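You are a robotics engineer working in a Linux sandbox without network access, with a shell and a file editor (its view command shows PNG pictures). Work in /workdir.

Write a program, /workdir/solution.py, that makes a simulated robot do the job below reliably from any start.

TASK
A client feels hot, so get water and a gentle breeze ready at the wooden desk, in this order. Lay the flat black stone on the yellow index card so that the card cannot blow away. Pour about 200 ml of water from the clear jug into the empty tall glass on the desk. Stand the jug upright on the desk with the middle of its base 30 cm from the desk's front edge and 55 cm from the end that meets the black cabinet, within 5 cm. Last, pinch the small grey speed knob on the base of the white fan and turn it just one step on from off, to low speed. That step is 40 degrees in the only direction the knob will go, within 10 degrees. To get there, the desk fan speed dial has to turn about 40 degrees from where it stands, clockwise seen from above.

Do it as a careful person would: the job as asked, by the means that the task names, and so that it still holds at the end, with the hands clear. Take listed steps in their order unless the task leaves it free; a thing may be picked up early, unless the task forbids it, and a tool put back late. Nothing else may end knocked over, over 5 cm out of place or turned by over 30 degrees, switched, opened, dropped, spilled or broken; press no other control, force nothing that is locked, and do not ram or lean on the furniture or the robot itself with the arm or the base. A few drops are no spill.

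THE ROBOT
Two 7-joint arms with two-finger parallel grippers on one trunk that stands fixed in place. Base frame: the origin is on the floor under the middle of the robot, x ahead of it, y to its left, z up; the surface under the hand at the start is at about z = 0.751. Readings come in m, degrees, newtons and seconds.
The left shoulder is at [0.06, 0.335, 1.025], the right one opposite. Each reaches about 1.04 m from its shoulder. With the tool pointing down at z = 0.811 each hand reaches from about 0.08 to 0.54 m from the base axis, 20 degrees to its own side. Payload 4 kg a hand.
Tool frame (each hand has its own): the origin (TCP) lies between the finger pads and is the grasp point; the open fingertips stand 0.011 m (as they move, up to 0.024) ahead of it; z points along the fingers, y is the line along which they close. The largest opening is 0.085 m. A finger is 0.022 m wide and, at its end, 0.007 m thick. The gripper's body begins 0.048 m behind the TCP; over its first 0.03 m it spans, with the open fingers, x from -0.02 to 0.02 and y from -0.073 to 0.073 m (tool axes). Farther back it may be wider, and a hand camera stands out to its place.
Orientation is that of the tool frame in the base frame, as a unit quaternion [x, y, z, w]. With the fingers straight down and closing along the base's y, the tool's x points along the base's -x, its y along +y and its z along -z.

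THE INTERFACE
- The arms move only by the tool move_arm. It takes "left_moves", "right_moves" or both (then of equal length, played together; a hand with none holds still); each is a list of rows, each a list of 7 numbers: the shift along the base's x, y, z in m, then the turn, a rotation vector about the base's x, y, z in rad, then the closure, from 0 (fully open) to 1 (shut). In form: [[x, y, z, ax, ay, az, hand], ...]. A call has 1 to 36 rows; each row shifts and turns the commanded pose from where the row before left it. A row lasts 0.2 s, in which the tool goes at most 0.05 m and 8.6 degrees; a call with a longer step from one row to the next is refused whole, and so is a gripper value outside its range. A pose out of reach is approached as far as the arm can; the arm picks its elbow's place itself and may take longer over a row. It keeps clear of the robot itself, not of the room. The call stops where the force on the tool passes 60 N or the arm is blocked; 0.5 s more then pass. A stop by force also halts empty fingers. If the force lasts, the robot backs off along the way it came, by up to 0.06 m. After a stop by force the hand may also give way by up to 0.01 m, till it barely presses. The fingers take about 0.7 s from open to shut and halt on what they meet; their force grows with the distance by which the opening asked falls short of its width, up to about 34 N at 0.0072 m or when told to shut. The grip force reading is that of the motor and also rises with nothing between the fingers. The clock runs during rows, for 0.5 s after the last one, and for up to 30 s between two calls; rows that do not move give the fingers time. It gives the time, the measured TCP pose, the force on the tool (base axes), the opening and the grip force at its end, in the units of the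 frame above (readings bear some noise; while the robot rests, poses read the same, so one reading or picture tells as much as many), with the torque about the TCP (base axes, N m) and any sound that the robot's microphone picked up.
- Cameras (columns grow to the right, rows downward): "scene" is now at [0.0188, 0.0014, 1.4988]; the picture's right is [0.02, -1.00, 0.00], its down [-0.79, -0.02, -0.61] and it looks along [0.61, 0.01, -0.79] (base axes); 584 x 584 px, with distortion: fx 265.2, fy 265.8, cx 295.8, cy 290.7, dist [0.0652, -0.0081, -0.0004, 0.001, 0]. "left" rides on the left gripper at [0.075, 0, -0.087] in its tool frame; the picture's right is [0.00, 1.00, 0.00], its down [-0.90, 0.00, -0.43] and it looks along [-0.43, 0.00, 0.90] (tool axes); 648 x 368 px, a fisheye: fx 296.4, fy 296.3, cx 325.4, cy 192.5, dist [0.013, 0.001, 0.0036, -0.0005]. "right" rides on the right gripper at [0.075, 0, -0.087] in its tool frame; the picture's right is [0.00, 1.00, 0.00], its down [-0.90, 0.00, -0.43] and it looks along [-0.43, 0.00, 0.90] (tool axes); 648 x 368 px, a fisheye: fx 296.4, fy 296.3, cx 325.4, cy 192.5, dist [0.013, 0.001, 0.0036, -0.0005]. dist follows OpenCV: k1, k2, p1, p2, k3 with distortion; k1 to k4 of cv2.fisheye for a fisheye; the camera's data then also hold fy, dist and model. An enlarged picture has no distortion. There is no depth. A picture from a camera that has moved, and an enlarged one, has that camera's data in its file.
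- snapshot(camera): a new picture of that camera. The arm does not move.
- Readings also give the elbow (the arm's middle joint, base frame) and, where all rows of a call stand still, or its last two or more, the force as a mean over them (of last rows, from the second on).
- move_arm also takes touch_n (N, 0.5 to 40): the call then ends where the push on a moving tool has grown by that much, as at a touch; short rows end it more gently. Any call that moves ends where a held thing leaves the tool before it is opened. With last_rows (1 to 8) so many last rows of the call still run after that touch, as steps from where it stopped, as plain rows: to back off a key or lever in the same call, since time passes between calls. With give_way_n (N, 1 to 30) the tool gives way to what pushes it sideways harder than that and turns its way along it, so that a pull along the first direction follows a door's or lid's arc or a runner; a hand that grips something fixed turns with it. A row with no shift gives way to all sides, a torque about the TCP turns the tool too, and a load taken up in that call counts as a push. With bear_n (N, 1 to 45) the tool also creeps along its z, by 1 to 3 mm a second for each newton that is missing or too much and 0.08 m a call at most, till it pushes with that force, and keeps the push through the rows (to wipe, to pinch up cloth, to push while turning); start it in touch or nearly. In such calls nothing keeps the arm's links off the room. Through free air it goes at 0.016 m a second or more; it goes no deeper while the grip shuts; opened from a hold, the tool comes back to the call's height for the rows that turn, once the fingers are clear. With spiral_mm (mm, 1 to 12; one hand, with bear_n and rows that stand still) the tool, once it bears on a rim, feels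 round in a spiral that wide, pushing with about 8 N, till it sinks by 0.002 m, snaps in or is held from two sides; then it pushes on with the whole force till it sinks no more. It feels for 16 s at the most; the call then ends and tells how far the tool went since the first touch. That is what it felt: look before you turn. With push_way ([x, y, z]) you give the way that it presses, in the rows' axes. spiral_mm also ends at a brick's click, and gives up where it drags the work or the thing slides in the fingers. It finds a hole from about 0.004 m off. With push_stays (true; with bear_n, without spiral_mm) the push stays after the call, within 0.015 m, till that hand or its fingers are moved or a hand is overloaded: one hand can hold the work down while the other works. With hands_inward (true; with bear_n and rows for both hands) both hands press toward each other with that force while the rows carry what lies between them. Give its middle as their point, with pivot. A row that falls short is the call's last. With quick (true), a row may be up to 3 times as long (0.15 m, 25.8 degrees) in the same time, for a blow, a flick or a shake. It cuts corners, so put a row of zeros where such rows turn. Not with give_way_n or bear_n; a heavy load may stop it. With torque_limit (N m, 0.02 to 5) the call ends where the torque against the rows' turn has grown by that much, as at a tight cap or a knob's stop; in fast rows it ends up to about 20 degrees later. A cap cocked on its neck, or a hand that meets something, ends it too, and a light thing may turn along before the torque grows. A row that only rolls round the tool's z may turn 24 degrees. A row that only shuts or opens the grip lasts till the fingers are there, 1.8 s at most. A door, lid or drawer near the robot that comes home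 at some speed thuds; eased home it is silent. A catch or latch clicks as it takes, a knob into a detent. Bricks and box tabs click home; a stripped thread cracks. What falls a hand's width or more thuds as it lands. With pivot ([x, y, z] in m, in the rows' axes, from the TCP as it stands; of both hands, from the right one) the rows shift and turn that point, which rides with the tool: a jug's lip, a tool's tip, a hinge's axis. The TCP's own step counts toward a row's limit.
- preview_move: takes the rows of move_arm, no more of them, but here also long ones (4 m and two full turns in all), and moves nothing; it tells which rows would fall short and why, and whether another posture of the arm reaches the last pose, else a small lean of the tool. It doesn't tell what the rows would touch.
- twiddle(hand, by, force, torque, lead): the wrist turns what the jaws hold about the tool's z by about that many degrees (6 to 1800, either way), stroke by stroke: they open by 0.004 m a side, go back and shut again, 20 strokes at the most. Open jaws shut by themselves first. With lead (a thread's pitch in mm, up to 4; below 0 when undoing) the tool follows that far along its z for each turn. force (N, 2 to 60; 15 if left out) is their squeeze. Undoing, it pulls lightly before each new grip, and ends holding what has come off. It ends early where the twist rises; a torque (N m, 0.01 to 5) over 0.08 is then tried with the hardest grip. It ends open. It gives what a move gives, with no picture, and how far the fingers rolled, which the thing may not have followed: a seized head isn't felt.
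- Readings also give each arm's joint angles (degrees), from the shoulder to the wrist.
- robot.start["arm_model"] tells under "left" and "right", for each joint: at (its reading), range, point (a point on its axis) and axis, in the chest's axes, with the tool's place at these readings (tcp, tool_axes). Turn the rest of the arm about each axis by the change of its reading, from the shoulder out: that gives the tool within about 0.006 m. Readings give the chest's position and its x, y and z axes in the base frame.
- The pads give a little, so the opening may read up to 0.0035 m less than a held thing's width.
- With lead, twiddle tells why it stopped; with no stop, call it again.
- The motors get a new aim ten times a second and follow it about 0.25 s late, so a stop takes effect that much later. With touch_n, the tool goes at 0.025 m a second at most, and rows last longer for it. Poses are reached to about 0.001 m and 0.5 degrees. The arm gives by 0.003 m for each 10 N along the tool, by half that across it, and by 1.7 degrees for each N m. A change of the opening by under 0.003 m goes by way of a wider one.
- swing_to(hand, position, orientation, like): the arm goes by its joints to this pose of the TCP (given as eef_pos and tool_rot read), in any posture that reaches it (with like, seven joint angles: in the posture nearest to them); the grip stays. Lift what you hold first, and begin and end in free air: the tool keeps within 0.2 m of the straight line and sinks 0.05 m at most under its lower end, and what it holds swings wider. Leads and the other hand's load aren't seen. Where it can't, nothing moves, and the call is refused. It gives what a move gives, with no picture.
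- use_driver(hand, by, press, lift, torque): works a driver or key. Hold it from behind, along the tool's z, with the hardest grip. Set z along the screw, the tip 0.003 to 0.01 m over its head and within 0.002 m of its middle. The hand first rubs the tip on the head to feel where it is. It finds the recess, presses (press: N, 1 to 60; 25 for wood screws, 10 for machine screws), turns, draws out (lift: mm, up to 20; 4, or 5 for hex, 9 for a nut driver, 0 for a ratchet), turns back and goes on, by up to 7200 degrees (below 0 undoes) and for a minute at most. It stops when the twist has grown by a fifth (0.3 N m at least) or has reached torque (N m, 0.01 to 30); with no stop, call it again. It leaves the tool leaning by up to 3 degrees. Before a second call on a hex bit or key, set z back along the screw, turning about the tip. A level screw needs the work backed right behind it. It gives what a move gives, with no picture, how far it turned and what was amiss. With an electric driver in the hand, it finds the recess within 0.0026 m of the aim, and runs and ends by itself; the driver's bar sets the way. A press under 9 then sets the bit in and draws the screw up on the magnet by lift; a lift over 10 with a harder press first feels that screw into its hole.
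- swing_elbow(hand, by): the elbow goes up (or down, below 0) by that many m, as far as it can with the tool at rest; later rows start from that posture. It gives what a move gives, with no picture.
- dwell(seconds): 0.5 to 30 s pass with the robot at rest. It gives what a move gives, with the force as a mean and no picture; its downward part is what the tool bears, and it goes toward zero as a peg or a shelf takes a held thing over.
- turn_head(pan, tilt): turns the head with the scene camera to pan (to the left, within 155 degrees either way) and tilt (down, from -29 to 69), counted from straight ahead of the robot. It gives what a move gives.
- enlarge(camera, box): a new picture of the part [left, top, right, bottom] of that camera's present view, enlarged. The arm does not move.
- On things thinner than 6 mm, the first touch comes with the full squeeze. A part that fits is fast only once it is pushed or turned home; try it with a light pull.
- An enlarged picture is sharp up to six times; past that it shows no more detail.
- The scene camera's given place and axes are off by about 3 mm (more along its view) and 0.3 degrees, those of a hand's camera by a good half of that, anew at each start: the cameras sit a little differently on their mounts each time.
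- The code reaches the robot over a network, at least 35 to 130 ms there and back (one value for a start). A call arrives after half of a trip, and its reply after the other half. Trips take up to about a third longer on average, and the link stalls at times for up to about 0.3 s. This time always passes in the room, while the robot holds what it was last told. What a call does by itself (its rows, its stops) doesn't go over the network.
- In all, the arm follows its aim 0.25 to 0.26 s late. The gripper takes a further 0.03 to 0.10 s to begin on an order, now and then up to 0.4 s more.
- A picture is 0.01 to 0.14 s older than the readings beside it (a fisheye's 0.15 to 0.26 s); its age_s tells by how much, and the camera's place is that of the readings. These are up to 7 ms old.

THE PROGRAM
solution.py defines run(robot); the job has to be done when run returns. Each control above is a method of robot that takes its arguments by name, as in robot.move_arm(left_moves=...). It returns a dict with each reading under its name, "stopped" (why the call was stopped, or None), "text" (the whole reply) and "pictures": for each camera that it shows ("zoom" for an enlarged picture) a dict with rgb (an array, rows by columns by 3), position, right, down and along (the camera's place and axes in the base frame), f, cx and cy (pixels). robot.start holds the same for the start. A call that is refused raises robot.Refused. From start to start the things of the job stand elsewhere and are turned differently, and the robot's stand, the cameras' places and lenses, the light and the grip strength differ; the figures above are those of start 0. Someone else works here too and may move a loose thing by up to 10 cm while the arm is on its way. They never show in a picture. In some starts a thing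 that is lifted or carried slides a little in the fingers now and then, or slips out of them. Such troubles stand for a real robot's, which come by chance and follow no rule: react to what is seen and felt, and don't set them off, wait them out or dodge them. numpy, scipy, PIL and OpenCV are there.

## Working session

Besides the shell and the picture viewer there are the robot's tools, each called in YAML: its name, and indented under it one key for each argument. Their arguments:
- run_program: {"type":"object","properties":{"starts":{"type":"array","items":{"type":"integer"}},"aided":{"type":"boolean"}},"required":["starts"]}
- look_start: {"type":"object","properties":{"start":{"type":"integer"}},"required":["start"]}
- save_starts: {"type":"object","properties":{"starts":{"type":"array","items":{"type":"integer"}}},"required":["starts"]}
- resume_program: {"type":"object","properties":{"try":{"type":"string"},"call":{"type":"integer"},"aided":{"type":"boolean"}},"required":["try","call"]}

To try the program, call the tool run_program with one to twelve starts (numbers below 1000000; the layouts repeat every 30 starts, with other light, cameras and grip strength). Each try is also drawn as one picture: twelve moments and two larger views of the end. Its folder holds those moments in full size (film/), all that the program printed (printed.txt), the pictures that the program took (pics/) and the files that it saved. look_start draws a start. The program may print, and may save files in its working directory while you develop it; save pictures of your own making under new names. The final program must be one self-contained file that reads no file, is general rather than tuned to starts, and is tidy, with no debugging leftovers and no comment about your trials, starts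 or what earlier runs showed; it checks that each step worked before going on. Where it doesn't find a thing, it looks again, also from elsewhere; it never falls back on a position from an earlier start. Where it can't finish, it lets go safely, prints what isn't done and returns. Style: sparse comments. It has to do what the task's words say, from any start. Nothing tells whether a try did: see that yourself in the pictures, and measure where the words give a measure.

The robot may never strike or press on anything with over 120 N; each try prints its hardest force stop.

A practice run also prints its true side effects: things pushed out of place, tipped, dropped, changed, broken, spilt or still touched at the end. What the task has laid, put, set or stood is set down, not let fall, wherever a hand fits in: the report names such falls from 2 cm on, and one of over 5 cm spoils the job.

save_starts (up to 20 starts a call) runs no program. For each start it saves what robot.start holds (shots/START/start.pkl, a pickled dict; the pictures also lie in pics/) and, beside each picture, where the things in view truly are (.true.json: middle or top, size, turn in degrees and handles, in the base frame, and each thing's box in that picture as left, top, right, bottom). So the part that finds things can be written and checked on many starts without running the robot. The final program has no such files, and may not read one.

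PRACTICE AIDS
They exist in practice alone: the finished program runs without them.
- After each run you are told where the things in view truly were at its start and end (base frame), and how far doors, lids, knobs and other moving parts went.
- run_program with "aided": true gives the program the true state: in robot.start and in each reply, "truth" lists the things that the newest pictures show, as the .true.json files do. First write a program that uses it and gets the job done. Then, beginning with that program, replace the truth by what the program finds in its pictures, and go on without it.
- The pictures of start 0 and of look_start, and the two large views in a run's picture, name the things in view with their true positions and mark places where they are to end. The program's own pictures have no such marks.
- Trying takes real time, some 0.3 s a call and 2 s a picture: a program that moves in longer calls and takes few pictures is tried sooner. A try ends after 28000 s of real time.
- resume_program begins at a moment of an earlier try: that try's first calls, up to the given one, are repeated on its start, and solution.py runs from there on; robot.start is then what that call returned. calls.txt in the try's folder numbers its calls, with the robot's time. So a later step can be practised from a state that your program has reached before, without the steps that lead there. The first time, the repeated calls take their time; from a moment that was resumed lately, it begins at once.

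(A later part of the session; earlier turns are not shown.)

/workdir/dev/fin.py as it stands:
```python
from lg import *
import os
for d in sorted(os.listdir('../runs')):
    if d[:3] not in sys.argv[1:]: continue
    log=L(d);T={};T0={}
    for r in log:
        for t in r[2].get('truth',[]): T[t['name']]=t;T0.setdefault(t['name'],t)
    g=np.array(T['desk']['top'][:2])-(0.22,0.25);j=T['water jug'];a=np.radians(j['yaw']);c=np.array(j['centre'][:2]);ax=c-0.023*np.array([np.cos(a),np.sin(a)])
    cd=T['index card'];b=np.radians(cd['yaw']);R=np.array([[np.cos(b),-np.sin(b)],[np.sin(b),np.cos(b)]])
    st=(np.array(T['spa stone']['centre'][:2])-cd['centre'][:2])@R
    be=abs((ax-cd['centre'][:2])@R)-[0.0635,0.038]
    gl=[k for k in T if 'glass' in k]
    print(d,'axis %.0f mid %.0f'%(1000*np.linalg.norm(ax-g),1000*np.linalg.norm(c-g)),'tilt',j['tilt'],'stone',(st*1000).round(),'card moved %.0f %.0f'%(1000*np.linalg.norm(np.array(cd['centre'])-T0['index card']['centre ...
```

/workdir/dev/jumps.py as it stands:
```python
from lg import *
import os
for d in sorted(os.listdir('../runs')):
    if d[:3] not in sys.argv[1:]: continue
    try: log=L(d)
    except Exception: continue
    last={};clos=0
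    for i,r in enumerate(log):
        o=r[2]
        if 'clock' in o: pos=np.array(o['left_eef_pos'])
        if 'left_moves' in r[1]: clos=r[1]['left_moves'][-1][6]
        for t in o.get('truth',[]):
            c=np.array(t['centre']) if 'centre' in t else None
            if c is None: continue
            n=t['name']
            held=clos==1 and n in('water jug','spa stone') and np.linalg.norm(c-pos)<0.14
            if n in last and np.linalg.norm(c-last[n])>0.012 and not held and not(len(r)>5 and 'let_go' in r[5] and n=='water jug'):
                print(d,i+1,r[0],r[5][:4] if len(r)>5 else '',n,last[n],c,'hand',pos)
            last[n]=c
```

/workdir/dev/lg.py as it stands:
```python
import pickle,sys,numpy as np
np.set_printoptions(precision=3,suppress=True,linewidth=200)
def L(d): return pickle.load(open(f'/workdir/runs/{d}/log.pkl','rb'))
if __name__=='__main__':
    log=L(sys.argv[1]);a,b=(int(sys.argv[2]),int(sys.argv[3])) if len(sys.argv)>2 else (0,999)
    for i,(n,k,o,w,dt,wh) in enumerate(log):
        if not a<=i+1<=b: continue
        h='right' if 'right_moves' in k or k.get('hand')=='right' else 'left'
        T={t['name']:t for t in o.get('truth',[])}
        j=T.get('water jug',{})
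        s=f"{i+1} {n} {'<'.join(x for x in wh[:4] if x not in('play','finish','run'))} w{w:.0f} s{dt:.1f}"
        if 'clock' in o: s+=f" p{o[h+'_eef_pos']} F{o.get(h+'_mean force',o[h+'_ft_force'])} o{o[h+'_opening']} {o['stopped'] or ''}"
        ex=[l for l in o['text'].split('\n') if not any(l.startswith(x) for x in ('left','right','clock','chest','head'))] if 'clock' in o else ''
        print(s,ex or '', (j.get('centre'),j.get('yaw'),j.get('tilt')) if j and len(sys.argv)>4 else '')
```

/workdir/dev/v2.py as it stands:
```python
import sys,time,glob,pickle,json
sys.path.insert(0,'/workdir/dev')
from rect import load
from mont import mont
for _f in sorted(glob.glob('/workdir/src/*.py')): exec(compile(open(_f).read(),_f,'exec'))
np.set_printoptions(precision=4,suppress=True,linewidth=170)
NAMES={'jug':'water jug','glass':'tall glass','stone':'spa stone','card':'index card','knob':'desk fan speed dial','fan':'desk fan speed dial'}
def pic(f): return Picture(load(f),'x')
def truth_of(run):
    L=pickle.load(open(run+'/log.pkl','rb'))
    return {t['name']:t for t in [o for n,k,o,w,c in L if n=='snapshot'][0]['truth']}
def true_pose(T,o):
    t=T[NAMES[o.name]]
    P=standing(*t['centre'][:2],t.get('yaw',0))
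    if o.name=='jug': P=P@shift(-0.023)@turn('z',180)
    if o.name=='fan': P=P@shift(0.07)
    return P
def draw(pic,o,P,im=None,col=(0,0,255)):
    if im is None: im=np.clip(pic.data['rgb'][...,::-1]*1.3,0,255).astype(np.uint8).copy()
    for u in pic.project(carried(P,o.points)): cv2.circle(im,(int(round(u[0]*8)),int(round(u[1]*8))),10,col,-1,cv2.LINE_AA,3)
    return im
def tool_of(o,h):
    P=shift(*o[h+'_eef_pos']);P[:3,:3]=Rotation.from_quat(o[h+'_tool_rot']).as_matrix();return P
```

run_program:
  starts: [502503,705193,57317,915754,489936,102259,308686,222882,731261,922501,485077,748905]
  aided: true

```text
start 502503: the program ran to its end; ended at 494 s after 207 calls; force stops 0; side effects: none; picture: runs/014_start502503/film.png
truly, at the start (base frame, m): spa stone middle [0.399, 0.259, 0.761], turned 55.0 degrees; index card middle [0.463, 0.053, 0.752], turned -179.0 degrees; water jug middle [0.617, 0.12, 0.856], turned -87.0 degrees; tall glass middle [0.301, -0.241, 0.83], turned -180.0 degrees; desk top [0.72, 0.297, 0.751], turned -90.0 degrees; desk fan speed dial middle [0.765, -0.26, 0.798], turned to 0.0 degrees (shut 0.0, open 120.0); metronome weight middle [0.782, 0.27, 0.898], slid to -0.0 (shut -0.03, open 0.028)
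truly, at the end (base frame, m): spa stone middle [0.398, 0.049, 0.763], turned 93.0 degrees; index card middle [0.425, 0.052, 0.753], turned -180.0 degrees; water jug middle [0.538, 0.061, 0.857], turned 41.0 degrees; tall glass middle [0.301, -0.241, 0.83], turned -180.0 degrees; desk top [0.72, 0.297, 0.751], turned -90.0 degrees; desk fan speed dial middle [0.765, -0.26, 0.798], turned to 42.5 degrees (shut 0.0, open 120.0)
truly, parts that move: desk fan speed dial turns from 0 (shut) to 120 (open) degrees: 0 at the start, 0 to 42.5 on the way, 42.5 at the end; metronome weight slides from -30 (shut) to 28 (open) mm: -0 at the start, -0 to -0 on the way, -0 at the end; metronome catch slides from 0 (shut) to 28 (open) mm: 28 at the start, 28 to 28 on the way, 28 at the end; metronome rod turns from -34 (shut) to 34 (open) degrees: -0 at the start, -0 to -0 on the way, -0 at the end; winding key turns from 0 (shut) to 360 (open) degrees: 0 at the start, 0 to 0 on the way, 0 at the end; rating slider slides from 0 (shut) to 200 (open) mm: 140 at the start, 140 to 140 on the way, 140 at the end; dial turns from 0 (shut) to 355 (open) degrees: 0 at the start, 0 to 0 on the way, 0 at the end; desk fan vanes turns from 0 (shut) to 180 (open) degrees: 0 at the start, 0 to 18759.6 on the way, 18759.6 at the end
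Poured about 194 ml.
All done.
cpu 75.490125929 clock 493.3

start 705193: the program ran to its end; ended at 496 s after 209 calls; force stops 0; side effects: none; picture: runs/014_start705193/film.png
truly, at the start (base frame, m): spa stone middle [0.452, 0.289, 0.761], turned -117.0 degrees; index card middle [0.524, 0.091, 0.752], turned 7.0 degrees; water jug middle [0.708, 0.089, 0.856], turned -132.0 degrees; tall glass middle [0.271, 0.044, 0.83], turned -132.0 degrees; desk top [0.72, 0.297, 0.751], turned -90.0 degrees; desk fan speed dial middle [0.765, -0.26, 0.798], turned to 0.0 degrees (shut 0.0, open 120.0); metronome weight middle [0.782, 0.27, 0.898], slid to -0.0 (shut -0.03, open 0.028)
truly, at the end (base frame, m): spa stone middle [0.545, 0.132, 0.763], turned 154.0 degrees; index card middle [0.524, 0.128, 0.752], turned 7.0 degrees; water jug middle [0.526, 0.026, 0.856], turned -2.0 degrees; tall glass middle [0.271, 0.044, 0.83], turned -132.0 degrees; desk top [0.72, 0.297, 0.751], turned -90.0 degrees; desk fan speed dial middle [0.765, -0.26, 0.798], turned to 42.1 degrees (shut 0.0, open 120.0)
truly, parts that move: desk fan speed dial turns from 0 (shut) to 120 (open) degrees: 0 at the start, 0 to 42.1 on the way, 42.1 at the end; metronome weight slides from -30 (shut) to 28 (open) mm: -0 at the start, -0 to -0 on the way, -0 at the end; metronome catch slides from 0 (shut) to 28 (open) mm: 28 at the start, 28 to 28 on the way, 28 at the end; metronome rod turns from -34 (shut) to 34 (open) degrees: -0 at the start, -0 to -0 on the way, -0 at the end; winding key turns from 0 (shut) to 360 (open) degrees: 0 at the start, 0 to 0 on the way, 0 at the end; rating slider slides from 0 (shut) to 200 (open) mm: 140 at the start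, 140 to 140 on the way, 140 at the end; dial turns from 0 (shut) to 355 (open) degrees: 0 at the start, 0 to 0 on the way, 0 at the end; desk fan vanes turns from 0 (shut) to 180 (open) degrees: 0 at the start, 0 to 18354.9 on the way, 18354.9 at the end
Poured about 198 ml.
All done.
cpu 71.421677936 clock 495.3

start 57317: the program ran to its end; ended at 569 s after 258 calls; force stops 0; side effects: none; picture: runs/014_start57317/film.png
truly, at the start (base frame, m): spa stone middle [0.361, -0.004, 0.761], turned 177.0 degrees; index card middle [0.545, 0.022, 0.752], turned -111.0 degrees; water jug middle [0.887, 0.069, 0.856], turned -79.0 degrees; tall glass middle [0.411, -0.213, 0.83], turned -83.0 degrees; desk top [0.77, 0.297, 0.751], turned -90.0 degrees; desk fan speed dial middle [0.815, -0.26, 0.798], turned to 0.0 degrees (shut 0.0, open 120.0); tissue middle [0.61, -0.335, 0.805]
truly, at the end (base frame, m): spa stone middle [0.568, -0.011, 0.763], turned -152.0 degrees; index card middle [0.58, 0.013, 0.752], turned -114.0 degrees; water jug middle [0.571, 0.056, 0.867], turned 14.0 degrees; tall glass middle [0.411, -0.213, 0.83], turned -83.0 degrees; desk top [0.77, 0.297, 0.751], turned -90.0 degrees; desk fan speed dial middle [0.815, -0.26, 0.798], turned to 42.4 degrees (shut 0.0, open 120.0)
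truly, parts that move: desk fan speed dial turns from 0 (shut) to 120 (open) degrees: 0 at the start, 0 to 42.5 on the way, 42.4 at the end; metronome weight slides from -30 (shut) to 28 (open) mm: -0 at the start, -0 to -0 on the way, -0 at the end; metronome catch slides from 0 (shut) to 28 (open) mm: 28 at the start, 28 to 28 on the way, 28 at the end; metronome rod turns from -34 (shut) to 34 (open) degrees: -0 at the start, -0 to -0 on the way, -0 at the end; winding key turns from 0 (shut) to 360 (open) degrees: 0 at the start, 0 to 0 on the way, 0 at the end; desk fan vanes turns from 0 (shut) to 180 (open) degrees: 0 at the start, 0 to 20353 on the way, 20353 at the end; dial turns from 0 (shut) to 355 (open) degrees: 0 at the start, 0 to 0 on the way, 0 at the end; rating slider slides from 0 (shut) to 200 (open) mm: 140 at the start, 140 to 140 on the way, 140 at the end
Poured about 208 ml.
Trouble: the jug does not hang in the fingers.
All done.
cpu 85.954748943 clock 568.6

start 915754: the program ran to its end; ended at 522 s after 203 calls; force stops 0; side effects: none; picture: runs/014_start915754/film.png
truly, at the start (base frame, m): spa stone middle [0.337, 0.251, 0.761], turned -172.0 degrees; index card middle [0.57, -0.018, 0.752], turned -82.0 degrees; water jug middle [0.928, 0.061, 0.856], turned -19.0 degrees; tall glass middle [0.401, -0.326, 0.83], turned -117.0 degrees; desk top [0.72, 0.247, 0.751], turned -90.0 degrees; desk fan speed dial middle [0.765, -0.31, 0.798], turned to 0.0 degrees (shut 0.0, open 120.0); tissue middle [0.559, -0.385, 0.805]; glass coaster middle [0.54, -0.2, 0.755], turned -90.0 degrees; desk fan vanes middle [0.793, -0.31, 1.016], turned to 0.0 degrees (shut 0.0, open 180.0); metronome weight middle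 [0.782, 0.22, 0.898], slid to -0.0 (shut -0.03, open 0.028); open tissue box middle [0.555, -0.385, 0.786], turned -87.0 degrees
truly, at the end (base frame, m): spa stone middle [0.594, -0.048, 0.763], turned -116.0 degrees; index card middle [0.591, -0.025, 0.752], turned -82.0 degrees; water jug middle [0.508, 0.0, 0.856], turned 20.0 degrees; tall glass middle [0.401, -0.326, 0.83], turned -117.0 degrees; desk top [0.72, 0.247, 0.751], turned -90.0 degrees; desk fan speed dial middle [0.765, -0.31, 0.798], turned to 42.3 degrees (shut 0.0, open 120.0)
truly, parts that move: desk fan speed dial turns from 0 (shut) to 120 (open) degrees: 0 at the start, 0 to 42.3 on the way, 42.3 at the end; desk fan vanes turns from 0 (shut) to 180 (open) degrees: 0 at the start, 0 to 18405.5 on the way, 18405.5 at the end; metronome weight slides from -30 (shut) to 28 (open) mm: -0 at the start, -0 to -0 on the way, -0 at the end; metronome catch slides from 0 (shut) to 28 (open) mm: 28 at the start, 28 to 28 on the way, 28 at the end; winding key turns from 0 (shut) to 360 (open) degrees: 0 at the start, 0 to 0 on the way, 0 at the end; metronome rod turns from -34 (shut) to 34 (open) degrees: -0 at the start, -0 to -0 on the way, -0 at the end; rating slider slides from 0 (shut) to 200 (open) mm: 140 at the start, 140 to 140 on the way, 140 at the end; red tapping pad slides from 0 (shut) to 6 (open) mm: -0 at the start, -0 to -0 on the way, -0 at the end
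Poured about 208 ml.
All done.
cpu 92.442851854 clock 521.5

start 489936: the program ran to its end; ended at 490 s after 213 calls; force stops 0; side effects: none; picture: runs/014_start489936/film.png
truly, at the start (base frame, m): spa stone middle [0.366, -0.026, 0.761], turned 146.0 degrees; index card middle [0.598, 0.009, 0.752], turned -95.0 degrees; water jug middle [0.944, 0.062, 0.856], turned 8.0 degrees; tall glass middle [0.298, -0.194, 0.83], turned -74.0 degrees; desk top [0.77, 0.297, 0.751], turned -90.0 degrees; desk fan speed dial middle [0.815, -0.26, 0.798], turned to 0.0 degrees (shut 0.0, open 120.0)
truly, at the end (base frame, m): spa stone middle [0.63, -0.037, 0.763], turned -139.0 degrees; index card middle [0.633, -0.012, 0.752], turned -94.0 degrees; water jug middle [0.549, 0.07, 0.856], turned 39.0 degrees; tall glass middle [0.298, -0.194, 0.83], turned -74.0 degrees; desk top [0.77, 0.297, 0.751], turned -90.0 degrees; desk fan speed dial middle [0.815, -0.26, 0.798], turned to 44.6 degrees (shut 0.0, open 120.0)
truly, parts that move: desk fan speed dial turns from 0 (shut) to 120 (open) degrees: 0 at the start, 0 to 44.6 on the way, 44.6 at the end; metronome weight slides from -30 (shut) to 28 (open) mm: -0 at the start, -0 to -0 on the way, -0 at the end; metronome catch slides from 0 (shut) to 28 (open) mm: 28 at the start, 28 to 28 on the way, 28 at the end; winding key turns from 0 (shut) to 360 (open) degrees: 0 at the start, 0 to 0 on the way, 0 at the end; metronome rod turns from -34 (shut) to 34 (open) degrees: -0 at the start, -0 to -0 on the way, -0 at the end; desk fan vanes turns from 0 (shut) to 180 (open) degrees: 0 at the start, 0 to 18582.5 on the way, 18582.5 at the end; dial turns from 0 (shut) to 355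 (open) degrees: 0 at the start, 0 to 0 on the way, 0 at the end; rating slider slides from 0 (shut) to 200 (open) mm: 140 at the start, 140 to 140 on the way, 140 at the end
Poured about 201 ml.
All done.
cpu 76.173368292 clock 489.6

start 102259: the program ran to its end; ended at 482 s after 224 calls; force stops 0; side effects: none; picture: runs/014_start102259/film.png
truly, at the start (base frame, m): spa stone middle [0.519, 0.062, 0.761], turned -24.0 degrees; index card middle [0.586, -0.075, 0.752], turned 28.0 degrees; water jug middle [0.819, -0.004, 0.856], turned -14.0 degrees; tall glass middle [0.319, -0.039, 0.83], turned 93.0 degrees; desk top [0.77, 0.247, 0.751], turned -90.0 degrees; desk fan speed dial middle [0.815, -0.31, 0.798], turned to 0.0 degrees (shut 0.0, open 120.0); glass coaster middle [0.59, -0.2, 0.755], turned -90.0 degrees; tissue middle [0.61, -0.385, 0.805]; open tissue box middle [0.605, -0.385, 0.786], turned -87.0 degrees
truly, at the end (base frame, m): spa stone middle [0.587, -0.077, 0.763], turned 29.0 degrees; index card middle [0.587, -0.075, 0.752], turned 28.0 degrees; water jug middle [0.569, 0.032, 0.856], turned 18.0 degrees; tall glass middle [0.319, -0.039, 0.83], turned 93.0 degrees; desk top [0.77, 0.247, 0.751], turned -90.0 degrees; desk fan speed dial middle [0.815, -0.31, 0.798], turned to 42.5 degrees (shut 0.0, open 120.0)
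truly, parts that move: desk fan speed dial turns from 0 (shut) to 120 (open) degrees: 0 at the start, 0 to 42.5 on the way, 42.5 at the end; metronome weight slides from -30 (shut) to 28 (open) mm: -0 at the start, -0 to -0 on the way, -0 at the end; metronome catch slides from 0 (shut) to 28 (open) mm: 28 at the start, 28 to 28 on the way, 28 at the end; metronome rod turns from -34 (shut) to 34 (open) degrees: -0 at the start, -0 to -0 on the way, -0 at the end; rating slider slides from 0 (shut) to 200 (open) mm: 140 at the start, 140 to 140 on the way, 140 at the end; winding key turns from 0 (shut) to 360 (open) degrees: 0 at the start, 0 to 0 on the way, 0 at the end; desk fan vanes turns from 0 (shut) to 180 (open) degrees: 0 at the start, 0 to 20555.3 on the way, 20555.3 at the end; dial turns from 0 (shut) to 355 (open) degrees: 0 at the start, 0 to 0 on the way, 0 at the end
Trouble: the left fingers shut to 46 mm.
Poured about 198 ml.
All done.
cpu 75.154512858 clock 482.1

start 308686: the program ran to its end; ended at 460 s after 194 calls; force stops 0; side effects: none; picture: runs/014_start308686/film.png
truly, at the start (base frame, m): spa stone middle [0.238, 0.107, 0.761], turned -5.0 degrees; index card middle [0.664, 0.188, 0.752], turned 105.0 degrees; water jug middle [0.839, 0.034, 0.856], turned -172.0 degrees; tall glass middle [0.283, -0.215, 0.83], turned -94.0 degrees; desk top [0.72, 0.297, 0.751], turned -90.0 degrees; desk fan speed dial middle [0.765, -0.26, 0.798], turned to 0.0 degrees (shut 0.0, open 120.0)
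truly, at the end (base frame, m): spa stone middle [0.663, 0.186, 0.763], turned 79.0 degrees; index card middle [0.664, 0.188, 0.752], turned 105.0 degrees; water jug middle [0.527, 0.048, 0.856], turned 19.0 degrees; tall glass middle [0.283, -0.215, 0.83], turned -94.0 degrees; desk top [0.72, 0.297, 0.751], turned -90.0 degrees; desk fan speed dial middle [0.765, -0.26, 0.798], turned to 42.7 degrees (shut 0.0, open 120.0)
truly, parts that move: desk fan speed dial turns from 0 (shut) to 120 (open) degrees: 0 at the start, 0 to 42.7 on the way, 42.7 at the end; metronome catch slides from 0 (shut) to 28 (open) mm: 28 at the start, 28 to 28 on the way, 28 at the end; metronome rod turns from -34 (shut) to 34 (open) degrees: -0 at the start, -0 to -0 on the way, -0 at the end; metronome weight slides from -30 (shut) to 28 (open) mm: -0 at the start, -0 to -0 on the way, -0 at the end; winding key turns from 0 (shut) to 360 (open) degrees: 0 at the start, 0 to 0 on the way, 0 at the end; dial turns from 0 (shut) to 355 (open) degrees: 0 at the start, 0 to 0 on the way, 0 at the end; rating slider slides from 0 (shut) to 200 (open) mm: 140 at the start, 140 to 140 on the way, 140 at the end; desk fan vanes turns from 0 (shut) to 180 (open) degrees: 0 at the start, 0 to 18506.6 on the way, 18506.6 at the end
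Poured about 200 ml.
All done.
cpu 74.381292529 clock 459.8

start 222882: the program ran to its end; ended at 474 s after 188 calls; force stops 0; side effects: none; picture: runs/014_start222882/film.png
truly, at the start (base frame, m): spa stone middle [0.355, 0.35, 0.761], turned -94.0 degrees; index card middle [0.633, 0.212, 0.752], turned -48.0 degrees; water jug middle [0.587, 0.017, 0.856], turned 138.0 degrees; tall glass middle [0.384, -0.369, 0.83], turned 74.0 degrees; desk top [0.72, 0.297, 0.751], turned -90.0 degrees; desk fan speed dial middle [0.765, -0.26, 0.798], turned to 0.0 degrees (shut 0.0, open 120.0)
truly, at the end (base frame, m): spa stone middle [0.63, 0.217, 0.763], turned 178.0 degrees; index card middle [0.633, 0.212, 0.752], turned -48.0 degrees; water jug middle [0.528, 0.06, 0.856], turned 22.0 degrees; tall glass middle [0.384, -0.369, 0.83], turned 74.0 degrees; desk top [0.72, 0.297, 0.751], turned -90.0 degrees; desk fan speed dial middle [0.765, -0.26, 0.798], turned to 42.7 degrees (shut 0.0, open 120.0)
truly, parts that move: desk fan speed dial turns from 0 (shut) to 120 (open) degrees: 0 at the start, 0 to 42.7 on the way, 42.7 at the end; rating slider slides from 0 (shut) to 200 (open) mm: 140 at the start, 140 to 140 on the way, 140 at the end; red tapping pad slides from 0 (shut) to 6 (open) mm: -0 at the start, -0 to -0 on the way, -0 at the end; zero button slides from 0 (shut) to 6 (open) mm: -0 at the start, -0 to -0 on the way, -0 at the end; metronome catch slides from 0 (shut) to 28 (open) mm: 28 at the start, 28 to 28 on the way, 28 at the end; metronome weight slides from -30 (shut) to 28 (open) mm: -0 at the start, -0 to -0 on the way, -0 at the end; metronome rod turns from -34 (shut) to 34 (open) degrees: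 -0 at the start, -0 to -0 on the way, -0 at the end; winding key turns from 0 (shut) to 360 (open) degrees: 0 at the start, 0 to 0 on the way, 0 at the end
Poured about 192 ml.
All done.
cpu 98.769538375 clock 473.3

start 731261: the program ran to its end; ended at 424 s after 181 calls; force stops 0; side effects: none; picture: runs/014_start731261/film.png
truly, at the start (base frame, m): spa stone middle [0.373, 0.341, 0.761], turned 147.0 degrees; index card middle [0.609, 0.166, 0.752], turned -178.0 degrees; water jug middle [0.968, 0.071, 0.856], turned -15.0 degrees; tall glass middle [0.431, -0.177, 0.83], turned 12.0 degrees; desk top [0.77, 0.297, 0.751], turned -90.0 degrees; desk fan speed dial middle [0.815, -0.26, 0.798], turned to 0.0 degrees (shut 0.0, open 120.0)
truly, at the end (base frame, m): spa stone middle [0.61, 0.168, 0.763], turned 118.0 degrees; index card middle [0.609, 0.166, 0.752], turned -178.0 degrees; water jug middle [0.566, 0.064, 0.856], turned 39.0 degrees; tall glass middle [0.431, -0.177, 0.83], turned 12.0 degrees; desk top [0.77, 0.297, 0.751], turned -90.0 degrees; desk fan speed dial middle [0.815, -0.26, 0.798], turned to 42.3 degrees (shut 0.0, open 120.0)
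truly, parts that move: desk fan speed dial turns from 0 (shut) to 120 (open) degrees: 0 at the start, 0 to 42.3 on the way, 42.3 at the end; rating slider slides from 0 (shut) to 200 (open) mm: 140 at the start, 140 to 140 on the way, 140 at the end; red tapping pad slides from 0 (shut) to 6 (open) mm: -0 at the start, -0 to -0 on the way, -0 at the end; zero button slides from 0 (shut) to 6 (open) mm: -0 at the start, -0 to -0 on the way, -0 at the end; metronome catch slides from 0 (shut) to 28 (open) mm: 28 at the start, 28 to 28 on the way, 28 at the end; metronome rod turns from -34 (shut) to 34 (open) degrees: -0 at the start, -0 to -0 on the way, -0 at the end; winding key turns from 0 (shut) to 360 (open) degrees: 0 at the start, 0 to 0 on the way, 0 at the end; dial turns from 0 (shut) to 355 (open) degrees: 0 at the start, 0 to 0 on the way, 0 at the end
Poured about 198 ml.
All done.
cpu 66.990961238 clock 423.3

start 922501: the program ran to its end; ended at 413 s after 170 calls; force stops 0; side effects: none; picture: runs/014_start922501/film.png
truly, at the start (base frame, m): spa stone middle [0.393, 0.172, 0.761], turned 93.0 degrees; index card middle [0.585, 0.235, 0.752], turned 66.0 degrees; water jug middle [0.928, 0.091, 0.856], turned 172.0 degrees; tall glass middle [0.432, -0.087, 0.83], turned -45.0 degrees; desk top [0.77, 0.347, 0.751], turned -90.0 degrees; desk fan speed dial middle [0.815, -0.21, 0.798], turned to 0.0 degrees (shut 0.0, open 120.0); tissue middle [0.61, -0.285, 0.805]; glass coaster middle [0.59, -0.1, 0.755], turned -90.0 degrees; open tissue box middle [0.605, -0.285, 0.786], turned -87.0 degrees; desk fan vanes middle [0.843, -0.21, 1.016], turned to 0.0 degrees (shut 0.0, open 180.0)
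truly, at the end (base frame, m): spa stone middle [0.585, 0.235, 0.763], turned 105.0 degrees; index card middle [0.585, 0.235, 0.752], turned 66.0 degrees; water jug middle [0.575, 0.114, 0.856], turned 41.0 degrees; tall glass middle [0.432, -0.087, 0.83], turned -45.0 degrees; desk top [0.77, 0.347, 0.751], turned -90.0 degrees; desk fan speed dial middle [0.815, -0.21, 0.798], turned to 42.3 degrees (shut 0.0, open 120.0)
truly, parts that move: desk fan speed dial turns from 0 (shut) to 120 (open) degrees: 0 at the start, 0 to 42.3 on the way, 42.3 at the end; desk fan vanes turns from 0 (shut) to 180 (open) degrees: 0 at the start, 0 to 19012.5 on the way, 19012.5 at the end; rating slider slides from 0 (shut) to 200 (open) mm: 140 at the start, 140 to 140 on the way, 140 at the end; metronome catch slides from 0 (shut) to 28 (open) mm: 28 at the start, 28 to 28 on the way, 28 at the end; metronome rod turns from -34 (shut) to 34 (open) degrees: -0 at the start, -0 to -0 on the way, -0 at the end; dial turns from 0 (shut) to 355 (open) degrees: 0 at the start, 0 to 0 on the way, 0 at the end; winding key turns from 0 (shut) to 360 (open) degrees: 0 at the start, 0 to 0 on the way, 0 at the end; metronome weight slides from -30 (shut) to 28 (open) mm: -0 at the start, -0 to -0 on the way, -0 at the end
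Poured about 186 ml.
All done.
cpu 71.567891323 clock 412.8

start 485077: the program ran to its end; ended at 503 s after 201 calls; force stops 0; side effects: none; picture: runs/014_start485077/film.png
truly, at the start (base frame, m): spa stone middle [0.456, -0.017, 0.761], turned 152.0 degrees; index card middle [0.506, 0.21, 0.752], turned 169.0 degrees; water jug middle [0.703, 0.048, 0.856], turned -95.0 degrees; tall glass middle [0.333, -0.29, 0.83], turned 179.0 degrees; desk top [0.72, 0.297, 0.751], turned -90.0 degrees; desk fan speed dial middle [0.765, -0.26, 0.798], turned to 0.0 degrees (shut 0.0, open 120.0); tissue middle [0.56, -0.335, 0.805]; open tissue box middle [0.555, -0.335, 0.786], turned -87.0 degrees; desk fan vanes middle [0.793, -0.26, 1.016], turned to 0.0 degrees (shut 0.0, open 180.0); glass coaster middle [0.54, -0.15, 0.755], turned -90.0 degrees
truly, at the end (base frame, m): spa stone middle [0.507, 0.21, 0.763], turned -148.0 degrees; index card middle [0.506, 0.21, 0.752], turned 169.0 degrees; water jug middle [0.52, 0.068, 0.856], turned 38.0 degrees; tall glass middle [0.333, -0.29, 0.83], turned 179.0 degrees; desk top [0.72, 0.297, 0.751], turned -90.0 degrees; desk fan speed dial middle [0.765, -0.26, 0.798], turned to 46.8 degrees (shut 0.0, open 120.0)
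truly, parts that move: desk fan speed dial turns from 0 (shut) to 120 (open) degrees: 0 at the start, 0 to 46.8 on the way, 46.8 at the end; desk fan vanes turns from 0 (shut) to 180 (open) degrees: 0 at the start, 0 to 112664 on the way, 112664 at the end; metronome catch slides from 0 (shut) to 28 (open) mm: 28 at the start, 28 to 28 on the way, 28 at the end; metronome weight slides from -30 (shut) to 28 (open) mm: -0 at the start, -0 to -0 on the way, -0 at the end; winding key turns from 0 (shut) to 360 (open) degrees: 0 at the start, 0 to 0 on the way, 0 at the end; metronome rod turns from -34 (shut) to 34 (open) degrees: -0 at the start, -0 to -0 on the way, -0 at the end; rating slider slides from 0 (shut) to 200 (open) mm: 140 at the start, 140 to 140 on the way, 140 at the end; dial turns from 0 (shut) to 355 (open) degrees: 0 at the start, 0 to 0 on the way, 0 at the end
Poured about 207 ml.
All done.
cpu 91.902540578 clock 502.9

start 748905: the program ran to its end; ended at 429 s after 187 calls; force stops 0; side effects: none; picture: runs/014_start748905/film.png
truly, at the start (base frame, m): spa stone middle [0.301, 0.266, 0.761], turned -32.0 degrees; index card middle [0.692, 0.176, 0.752], turned 44.0 degrees; water jug middle [0.714, -0.002, 0.856], turned 9.0 degrees; tall glass middle [0.418, -0.314, 0.83], turned -28.0 degrees; desk top [0.77, 0.247, 0.751], turned -90.0 degrees; desk fan speed dial middle [0.815, -0.31, 0.798], turned to 0.0 degrees (shut 0.0, open 120.0)
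truly, at the end (base frame, m): spa stone middle [0.698, 0.174, 0.764], turned -173.0 degrees; index card middle [0.692, 0.176, 0.752], turned 44.0 degrees; water jug middle [0.566, 0.005, 0.856], turned -2.0 degrees; tall glass middle [0.418, -0.314, 0.83], turned -28.0 degrees; desk top [0.77, 0.247, 0.751], turned -90.0 degrees; desk fan speed dial middle [0.815, -0.31, 0.798], turned to 42.6 degrees (shut 0.0, open 120.0)
truly, parts that move: desk fan speed dial turns from 0 (shut) to 120 (open) degrees: 0 at the start, 0 to 42.6 on the way, 42.6 at the end; rating slider slides from 0 (shut) to 200 (open) mm: 140 at the start, 140 to 140 on the way, 140 at the end; red tapping pad slides from 0 (shut) to 6 (open) mm: -0 at the start, -0 to -0 on the way, -0 at the end; zero button slides from 0 (shut) to 6 (open) mm: -0 at the start, -0 to -0 on the way, -0 at the end; metronome catch slides from 0 (shut) to 28 (open) mm: 28 at the start, 28 to 28 on the way, 28 at the end; metronome rod turns from -34 (shut) to 34 (open) degrees: -0 at the start, -0 to -0 on the way, -0 at the end; metronome weight slides from -30 (shut) to 28 (open) mm: -0 at the start, -0 to -0 on the way, -0 at the end; winding key turns from 0 (shut) to 360 (open) degrees: 0 at the start, 0 to 0 on the way, 0 at the end
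Poured about 188 ml.
All done.
cpu 71.078840488 clock 429.0
```

```bash
cd /workdir/dev; python fin.py 014; python rims.py 014; python jumps.py 014 | grep -v wipe | cut -c1-200; grep -v "held scene\|see glass" ../runs/014_start57317/debug.txt | cut -c1-190 | tail -32
```

```text
014_start102259 axis 28 mid 40 tilt 0 stone [-1. -2.] card moved 1 0 jug-card 69 jug-stone 109
014_start222882 axis 8 mid 31 tilt 0 stone [-6.  1.] card moved 0 0 jug-card 163 jug-stone 206
014_start308686 axis 8 mid 27 tilt 0 stone [-2.  1.] card moved 0 0 jug-card 158 jug-stone 215
014_start485077 axis 7 mid 29 tilt 0 stone [-1. -0.] card moved 0 0 jug-card 116 jug-stone 156
014_start489936 axis 21 mid 23 tilt 0 stone [25. -1.] card moved 41 1 jug-card 68 jug-stone 135
014_start502503 axis 21 mid 40 tilt 2 stone [27.  3.] card moved 38 -1 jug-card 32 jug-stone 123
014_start57317 axis 4 mid 23 tilt 15 stone [27. -1.] card moved 36 -3 jug-card 6 jug-stone 64
014_start705193 axis 20 mid 33 tilt 0 stone [21.  1.] card moved 37 0 jug-card 60 jug-stone 113
014_start731261 axis 3 mid 23 tilt 0 stone [-1. -2.] card moved 0 0 jug-card 76 jug-stone 134
014_start748905 axis 11 mid 18 tilt 0 stone [ 3. -6.] card moved 0 0 jug-card 162 jug-stone 229
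014_start915754 axis 14 mid 9 tilt 0 stone [23. -0.] card moved 22 0 jug-card 63 jug-stone 115
014_start922501 axis 8 mid 30 tilt 0 stone [0. 0.] card moved 0 0 jug-card 72 jug-stone 139
014_start102259  96 x0.78 site  -59 to handle p60 z191 g27 o8 drag0.12 | sag   2 swing  -0 yaw  -1 z191 foot 23 F 15| sag   4 swing   0 yaw  -2 z191 foot 43 F 15
014_start222882  61 x0.57 site -100 to spout  p80 z190 g27 o5 drag0.00 | sag   2 swing  -1 yaw   1 z190 foot 42 F 16| sag   2 swing  -1 yaw   1 z190 foot 46 F 16
014_start308686  60 x0.87 site   76 to spout  p60 z191 g31 o8 drag0.16 | sag   6 swing -17 yaw   3 z196 foot  9 F 15| sag   7 swing -16 yaw   2 z196 foot 38 F 15
014_start485077  59 x0.67 site  133 to handle p60 z190 g34 o10 drag0.00 | sag   1 swing  -0 yaw  -0 z190 foot 41 F 15| sag   1 swing  -0 yaw  -1 z189 foot 48 F 16
014_start489936  86 x0.90 site   54 to handle p45 z196 g34 o9 drag0.17 | sag   3 swing  -3 yaw   1 z197 foot 17 F 14| sag   4 swing  -4 yaw   0 z197 foot 46 F 15
014_start502503  86 x0.66 site  -79 to handle p60 z190 g33 o9 drag0.00 | sag   1 swing  -1 yaw   0 z190 foot 46 F 14| sag   2 swing  -1 yaw   0 z190 foot 45 F 15
014_start57317  80 x0.85 site  129 to handle p45 z199 g20 o11 drag0.12 | sag   6 swing  -5 yaw   3 z204 foot 11 F 16| sag   8 swing  -3 yaw   3 z203 foot 37 F 15
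014_start705193  81 x0.68 site  126 to handle p60 z191 g24 o8 drag0.00 | sag   3 swing  -2 yaw  -1 z192 foot 37 F 15| sag   5 swing  -5 yaw  -1 z195 foot 38 F 15
014_start731261  59 x0.93 site   79 to handle p45 z197 g33 o11 drag0.28 | sag   3 swing  -2 yaw   1 z198 foot 23 F 15| sag   4 swing  -3 yaw   2 z198 foot 43 F 15
014_start748905  60 x0.68 site  -81 to handle p60 z192 g28 o8 drag0.00 | sag   3 swing  -0 yaw  -1 z192 foot 38 F 16| sag   7 swing  -3 yaw  -1 z193 foot 40 F 16
014_start915754  80 x0.88 site   80 to handle p45 z198 g31 o11 drag0.20 | sag   2 swing  -4 yaw   2 z199 foot 20 F 15| sag   4 swing  -4 yaw   2 z199 foot 42 F 14
014_start922501  59 x0.95 site  104 to spout  p46 z200 g40 o11 drag0.15 | sag   1 swing  -6 yaw   4 z201 foot 14 F 15| sag   2 swing  -6 yaw   4 z201 foot 44 F 16
014_start102259 44 move_arm ['play', 'open', 'let_go', 'clear'] spa stone [0.517 0.054 0.776] [0.53  0.074 0.761] hand [0.519 0.058 0.81 ]
[40] lay the stone on the card 0.26 price 0.06 [ 0.    0.    0.    0.44  0.    0.    0.   -0.  ] rise=0.00 height=0.04 drag [0. 0.] target [ 0.563 -0.008] 27
[44]   see stone left 0.85 [ 0.3636 -0.0034] 173.4
[51] set the stone down 0.18 price 0.04 [ 0.    0.    0.    0.38  0.    0.    0.   -0.  ] rise=0.00 height=0.04 target [ 0.563 -0.008] 27
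[54]   see card left 0.63 [0.5807 0.0139] 67.3
[70]   see stone scene 0.97 [ 0.5612 -0.0086] 21.0
[71]   see card scene 0.8 [0.5735 0.0131] 67.0
[72]   see jug scene 0.76 [0.8762 0.0941] 101.2
[73] move the jug 1.25 price 1.03 [ 0.    0.    0.    0.44  0.    0.17  0.   -0.  ] rise=0.00 height=0.04 drag [-0.111  0.04 ] target [0.515 0.167] -140
[77]   see jug left 0.71 [0.8843 0.0938] 100.8
[85]   felt lean [8. 0.] foot [0.777 0.105 0.792] False
[85] set the jug down 0.68 price 0.48 [ 0.    0.    0.    0.38  0.    0.18  0.17 -0.  ] rise=0.00 height=0.04 target [0.515 0.227] -160
[88]   felt lean [8. 3.] foot [0.514 0.218 0.802] True
[106]   see jug scene 0.95 [0.51   0.2266] -159.6
[107] pour 0.28 price 0.08 [0.   0.   0.   0.43 0.   0.   0.13 0.08] heading=-150.00 rise=0.10 height=0.04 drag [0. 0.]
[111]   see jug left 0.69 [0.5162 0.2244] -156.7
[119] pour 0.14 price 0.05 [0.   0.   0.   0.28 0.   0.   0.   0.09] heading=-150.00 rise=0.10 height=0.04
[196] set the jug down 0.77 price 0.45 [0.   0.   0.   0.06 0.   0.   0.   0.56] rise=0.10 height=0.04 target [0.558 0.017] -140
[227]   see jug scene 0.23 [0.6279 0.2024] -41.5
[229]   see jug scene 0.38 [0.5417 0.0697] 124.7
[230]   see jug scene 0.32 [ 0.7525 -0.0877] -142.3
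[231]   see jug scene 0.32 [0.5613 0.4297] -135.0
[232]   see jug scene 0.28 [ 0.3126 -0.3864] 135.9
[233]   see jug scene 0.32 [ 0.6856 -0.5381] -90.4
[237]   see jug scene 0.44 [0.5267 0.0704] -36.7
[240]   see fan scene 0.76 [ 0.8749 -0.2595] 0.0
[241]   see knob scene 0.64 [ 0.8043 -0.2579] 0.0
[241]   see mark scene 0.74 [ 0.8196 -0.2595] -2.1
[241] reach the fan's knob 0.22 price 0.06 [ 0.   0.   0.   0.4  0.   0.   0.  -0. ] heading=0.00 rise=0.00
[247]   see knob right 0.65 [ 0.8143 -0.2614] 0.0
[257]   see fan scene 0.76 [ 0.8749 -0.2595] 0.0
[258]   see knob scene 0.65 [ 0.8044 -0.2577] 0.0
[258]   see mark scene 0.76 [ 0.817  -0.2663] 139.6
```

```bash
cd /workdir/dev; python inhand.py 014_start57317 | tail -52 | cut -c1-175
```

```text
  85 feels_true o9.4 tool-rot [-8.  4. -3.] tcp in jug [-28.  38. 202.] lean fwd/side [7. 2.] foot 39 F-14.5 T [-0.35 -0.24 -0.3 ] g20.5
  86 carry      o9.6 tool-rot [-9.  2. -4.] tcp in jug [-29.  40. 203.] lean fwd/side [6. 3.] foot 38 F-14.9 T [-0.37 -0.21 -0.34] g20.7
  87 carry      o9.6 tool-rot [-8.  3. -4.] tcp in jug [-29.  37. 204.] lean fwd/side [7. 3.] foot 37 F-15.3 T [-0.31 -0.27 -0.33] g20.6
  88 pinch      o9.6 tool-rot [-8.  3. -4.] tcp in jug [-29.  37. 203.] lean fwd/side [7. 3.] foot 37 F-15.0 T [-0.35 -0.22 -0.27] g21.0
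  89 set_down   o9.6 tool-rot [-7.  4. -4.] tcp in jug [-29.  35. 205.] lean fwd/side [7. 1.] foot 38 F-15.3 T [-0.27 -0.2  -0.31] g20.9
  90 set_down   o9.4 tool-rot [-7.  3. -4.] tcp in jug [-28.  36. 204.] lean fwd/side [6. 2.] foot 0 F-15.0 T [-0.33 -0.25 -0.23] g20.5
  91 set_down   o9.7 tool-rot [-9.  1. -4.] tcp in jug [-29.  41. 203.] lean fwd/side [-1.  1.] foot -0 F-1.9 T [-0.3  -0.06 -0.21] g20.7
  92 let_go     o9.7 tool-rot [-8.  3. -4.] tcp in jug [-29.  38. 204.] lean fwd/side [-1. -1.] foot 0 F-0.3 T [-0.34  0.02 -0.27] g20.3
  93 let_go     o9.7 tool-rot [-8.  3. -4.] tcp in jug [-29.  38. 204.] lean fwd/side [-1. -1.] foot 0 F2.7 T [-0.3  -0.01 -0.3 ] g21.0
  94 let_go     o9.7 tool-rot [-8.  3. -4.] tcp in jug [-29.  37. 204.] lean fwd/side [-1. -1.] foot 0 F0.0 T [-0.35 -0.02 -0.31] g20.4
 115 pinch      o14.9 tool-rot [0. 0. 0.] tcp in jug [-102.   -3.  131.] lean fwd/side [ 0. -0.] foot -0 F0.3 T [-0.05  0.03 -0.17] g20.4
 116 take       o15.3 tool-rot [ 1. -0.  2.] tcp in jug [-102.   -3.  131.] lean fwd/side [ 3. -1.] foot -1 F-11.0 T [ 0.16 -0.01  0.49] g21.1
 117 take       o15.3 tool-rot [ 1. -1.  1.] tcp in jug [-102.   -3.  131.] lean fwd/side [ 3. -1.] foot 0 F-9.9 T [0.17 0.01 0.39] g21.0
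 118 take       o23.9 tool-rot [10. -2. 17.] tcp in jug [-102.   -4.  133.] lean fwd/side [31. -3.] foot 33 F-15.1 T [0.26 0.02 0.72] g21.2
 119 pinch      o23.9 tool-rot [10. -4. 17.] tcp in jug [-102.   -4.  133.] lean fwd/side [31. -4.] foot 33 F-15.1 T [0.31 0.01 0.78] g20.6
 120 fill       o24.9 tool-rot [13. -6. 16.] tcp in jug [-103.   -8.  136.] lean fwd/side [31. -6.] foot 44 F-15.1 T [ 0.26 -0.06  0.68] g20.4
 122 fill       o15.5 tool-rot [ 9. -7. -6.] tcp in jug [-104.   -8.  140.] lean fwd/side [45. -1.] foot 73 F-16.0 T [ 0.01 -0.12  0.36] g21.3
 123 fill       o14.7 tool-rot [  9.  -9. -10.] tcp in jug [-104.   -9.  141.] lean fwd/side [51. -1.] foot 78 F-16.0 T [-0.06 -0.1   0.16] g20.3
 129 tilt_by    o14.7 tool-rot [  8. -11. -11.] tcp in jug [-105.  -13.  142.] lean fwd/side [55. -1.] foot 57 F-14.9 T [-0.12 -0.1   0.02] g20.9
 135 tilt_by    o14.7 tool-rot [  9. -12. -11.] tcp in jug [-104.  -13.  142.] lean fwd/side [60. -1.] foot 72 F-15.0 T [-0.16 -0.08 -0.1 ] g21.1
 141 tilt_by    o14.7 tool-rot [  9. -13. -11.] tcp in jug [-105.  -14.  142.] lean fwd/side [65. -2.] foot 89 F-16.1 T [-0.16 -0.01 -0.18] g20.5
 147 tilt_by    o14.7 tool-rot [  9. -12. -12.] tcp in jug [-105.  -13.  143.] lean fwd/side [69. -3.] foot 105 F-15.3 T [-0.13  0.05 -0.27] g20.5
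 153 tilt_by    o15.5 tool-rot [  8. -10. -15.] tcp in jug [-105.  -14.  145.] lean fwd/side [68. -1.] foot 100 F-13.6 T [-0.2   0.01 -0.3 ] g21.1
 159 tilt_by    o15.5 tool-rot [  8.  -9. -15.] tcp in jug [-105.  -14.  145.] lean fwd/side [71. -2.] foot 110 F-13.8 T [-0.25 -0.   -0.36] g20.8
 165 tilt_by    o15.4 tool-rot [  6.  -5. -19.] tcp in jug [-103.  -14.  150.] lean fwd/side [67. -0.] foot 99 F-13.0 T [-0.23  0.01 -0.32] g20.8
 167 tilt_by    o15.4 tool-rot [  6.  -5. -19.] tcp in jug [-103.  -14.  150.] lean fwd/side [67. -0.] foot 99 F-14.0 T [-0.23  0.03 -0.32] g20.9
 173 tilt_by    o15.4 tool-rot [  6.  -8. -19.] tcp in jug [-104.  -15.  149.] lean fwd/side [69. -1.] foot 105 F-13.8 T [-0.21  0.03 -0.36] g20.8
 175 tilt_by    o15.4 tool-rot [  5.  -6. -19.] tcp in jug [-104.  -15.  149.] lean fwd/side [69. -0.] foot 105 F-13.3 T [-0.26  0.01 -0.34] g21.0
 192 holds      o15.6 tool-rot [  5.  -4. -20.] tcp in jug [-103.  -13.  150.] lean fwd/side [64.  1.] foot 98 F-13.1 T [-0.28 -0.02 -0.25] g20.8
 193 fill       o15.6 tool-rot [  5.  -6. -19.] tcp in jug [-104.  -14.  150.] lean fwd/side [58.  0.] foot 88 F-13.5 T [-0.22 -0.07 -0.12] g21.2
 194 fill       o15.6 tool-rot [  5.  -7. -19.] tcp in jug [-104.  -14.  150.] lean fwd/side [50. -0.] foot 80 F-13.5 T [-0.11 -0.07  0.15] g20.7
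 195 fill       o18.8 tool-rot [ 7. -8. -6.] tcp in jug [-103.  -14.  148.] lean fwd/side [27. -4.] foot 56 F-13.3 T [ 0.11 -0.19  0.66] g20.9
 196 holds      o18.8 tool-rot [ 7. -8. -6.] tcp in jug [-103.  -14.  148.] lean fwd/side [27. -4.] foot 56 F-12.7 T [ 0.14 -0.18  0.66] g21.1
 197 carry      o22.5 tool-rot [12. -6.  1.] tcp in jug [-103.  -13.  147.] lean fwd/side [9. 0.] foot 21 F-8.5 T [0.2  0.05 0.47] g20.5
 198 pinch      o22.5 tool-rot [12. -6.  1.] tcp in jug [-103.  -13.  147.] lean fwd/side [9. 0.] foot 21 F-7.6 T [0.21 0.06 0.57] g20.8
 199 holds      o22.5 tool-rot [12. -7.  0.] tcp in jug [-104.  -14.  146.] lean fwd/side [ 9. -1.] foot 21 F-6.6 T [0.2  0.04 0.56] g20.8
 200 clear      o17.8 tool-rot [ 8. -6. -6.] tcp in jug [-104.  -13.  145.] lean fwd/side [ 1. -0.] foot 20 F-6.6 T [0.19 0.1  0.49] g20.7
 201 let_go     o17.8 tool-rot [ 7. -4. -7.] tcp in jug [-103.  -13.  146.] lean fwd/side [1. 2.] foot 21 F-3.9 T [0.21 0.04 0.51] g20.9
 202 let_go     o17.8 tool-rot [ 8. -5. -7.] tcp in jug [-104.  -13.  145.] lean fwd/side [1. 1.] foot 21 F-2.1 T [0.15 0.11 0.38] g20.9
 203 let_go     o17.4 tool-rot [ 8. -3. -7.] tcp in jug [-104.  -12.  145.] lean fwd/side [0. 2.] foot 20 F-3.7 T [0.12 0.1  0.41] g21.0
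 204 let_go     o17.4 tool-rot [ 8. -7. -7.] tcp in jug [-104.  -14.  144.] lean fwd/side [ 0. -2.] foot 19 F-3.3 T [0.1  0.09 0.37] g20.5
 205 let_go     o16.8 tool-rot [ 7. -4. -8.] tcp in jug [-103.  -14.  145.] lean fwd/side [-1.  2.] foot 19 F-3.3 T [0.11 0.11 0.38] g20.9
 206 let_go     o16.8 tool-rot [ 7. -4. -8.] tcp in jug [-104.  -13.  145.] lean fwd/side [-1.  2.] foot 18 F-1.7 T [0.13 0.15 0.4 ] g20.6
 207 let_go     o16.3 tool-rot [ 7. -3. -9.] tcp in jug [-103.  -13.  146.] lean fwd/side [-2.  2.] foot 18 F-1.6 T [0.12 0.1  0.38] g20.4
 208 let_go     o16.3 tool-rot [ 6. -3. -9.] tcp in jug [-104.  -13.  145.] lean fwd/side [-2.  2.] foot 18 F-2.1 T [0.14 0.16 0.35] g20.7
 209 let_go     o16.1 tool-rot [ 6. -2. -9.] tcp in jug [-104.  -12.  145.] lean fwd/side [-2.  3.] foot 16 F-1.3 T [0.15 0.12 0.37] g20.9
 210 let_go     o16.1 tool-rot [ 6. -2. -9.] tcp in jug [-103.  -13.  145.] lean fwd/side [-3.  3.] foot 16 F-2.1 T [0.11 0.13 0.35] g20.6
 211 let_go     o16.1 tool-rot [  6.  -4. -10.] tcp in jug [-103.  -13.  145.] lean fwd/side [-3.  2.] foot 17 F-2.5 T [0.14 0.12 0.4 ] g20.8
 212 let_go     o16.1 tool-rot [  6.  -2. -10.] tcp in jug [-104.  -12.  145.] lean fwd/side [-3.  4.] foot 15 F-3.2 T [0.1  0.13 0.38] g21.2
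 213 let_go     o15.5 tool-rot [  5.  -2. -10.] tcp in jug [-103.  -13.  145.] lean fwd/side [-4.  3.] foot 15 F-1.6 T [0.15 0.12 0.3 ] g20.8
 214 let_go     o15.5 tool-rot [  5.  -2. -11.] tcp in jug [-104.  -13.  145.] lean fwd/side [-5.  4.] foot 14 F-3.1 T [0.11 0.12 0.32] g20.5
 215 let_go     o15.5 tool-rot [  5.  -1. -11.] tcp in jug [-104.  -12.  145.] lean fwd/side [-4.  4.] foot 13 F-2.6 T [0.12 0.15 0.34] g20.7
```

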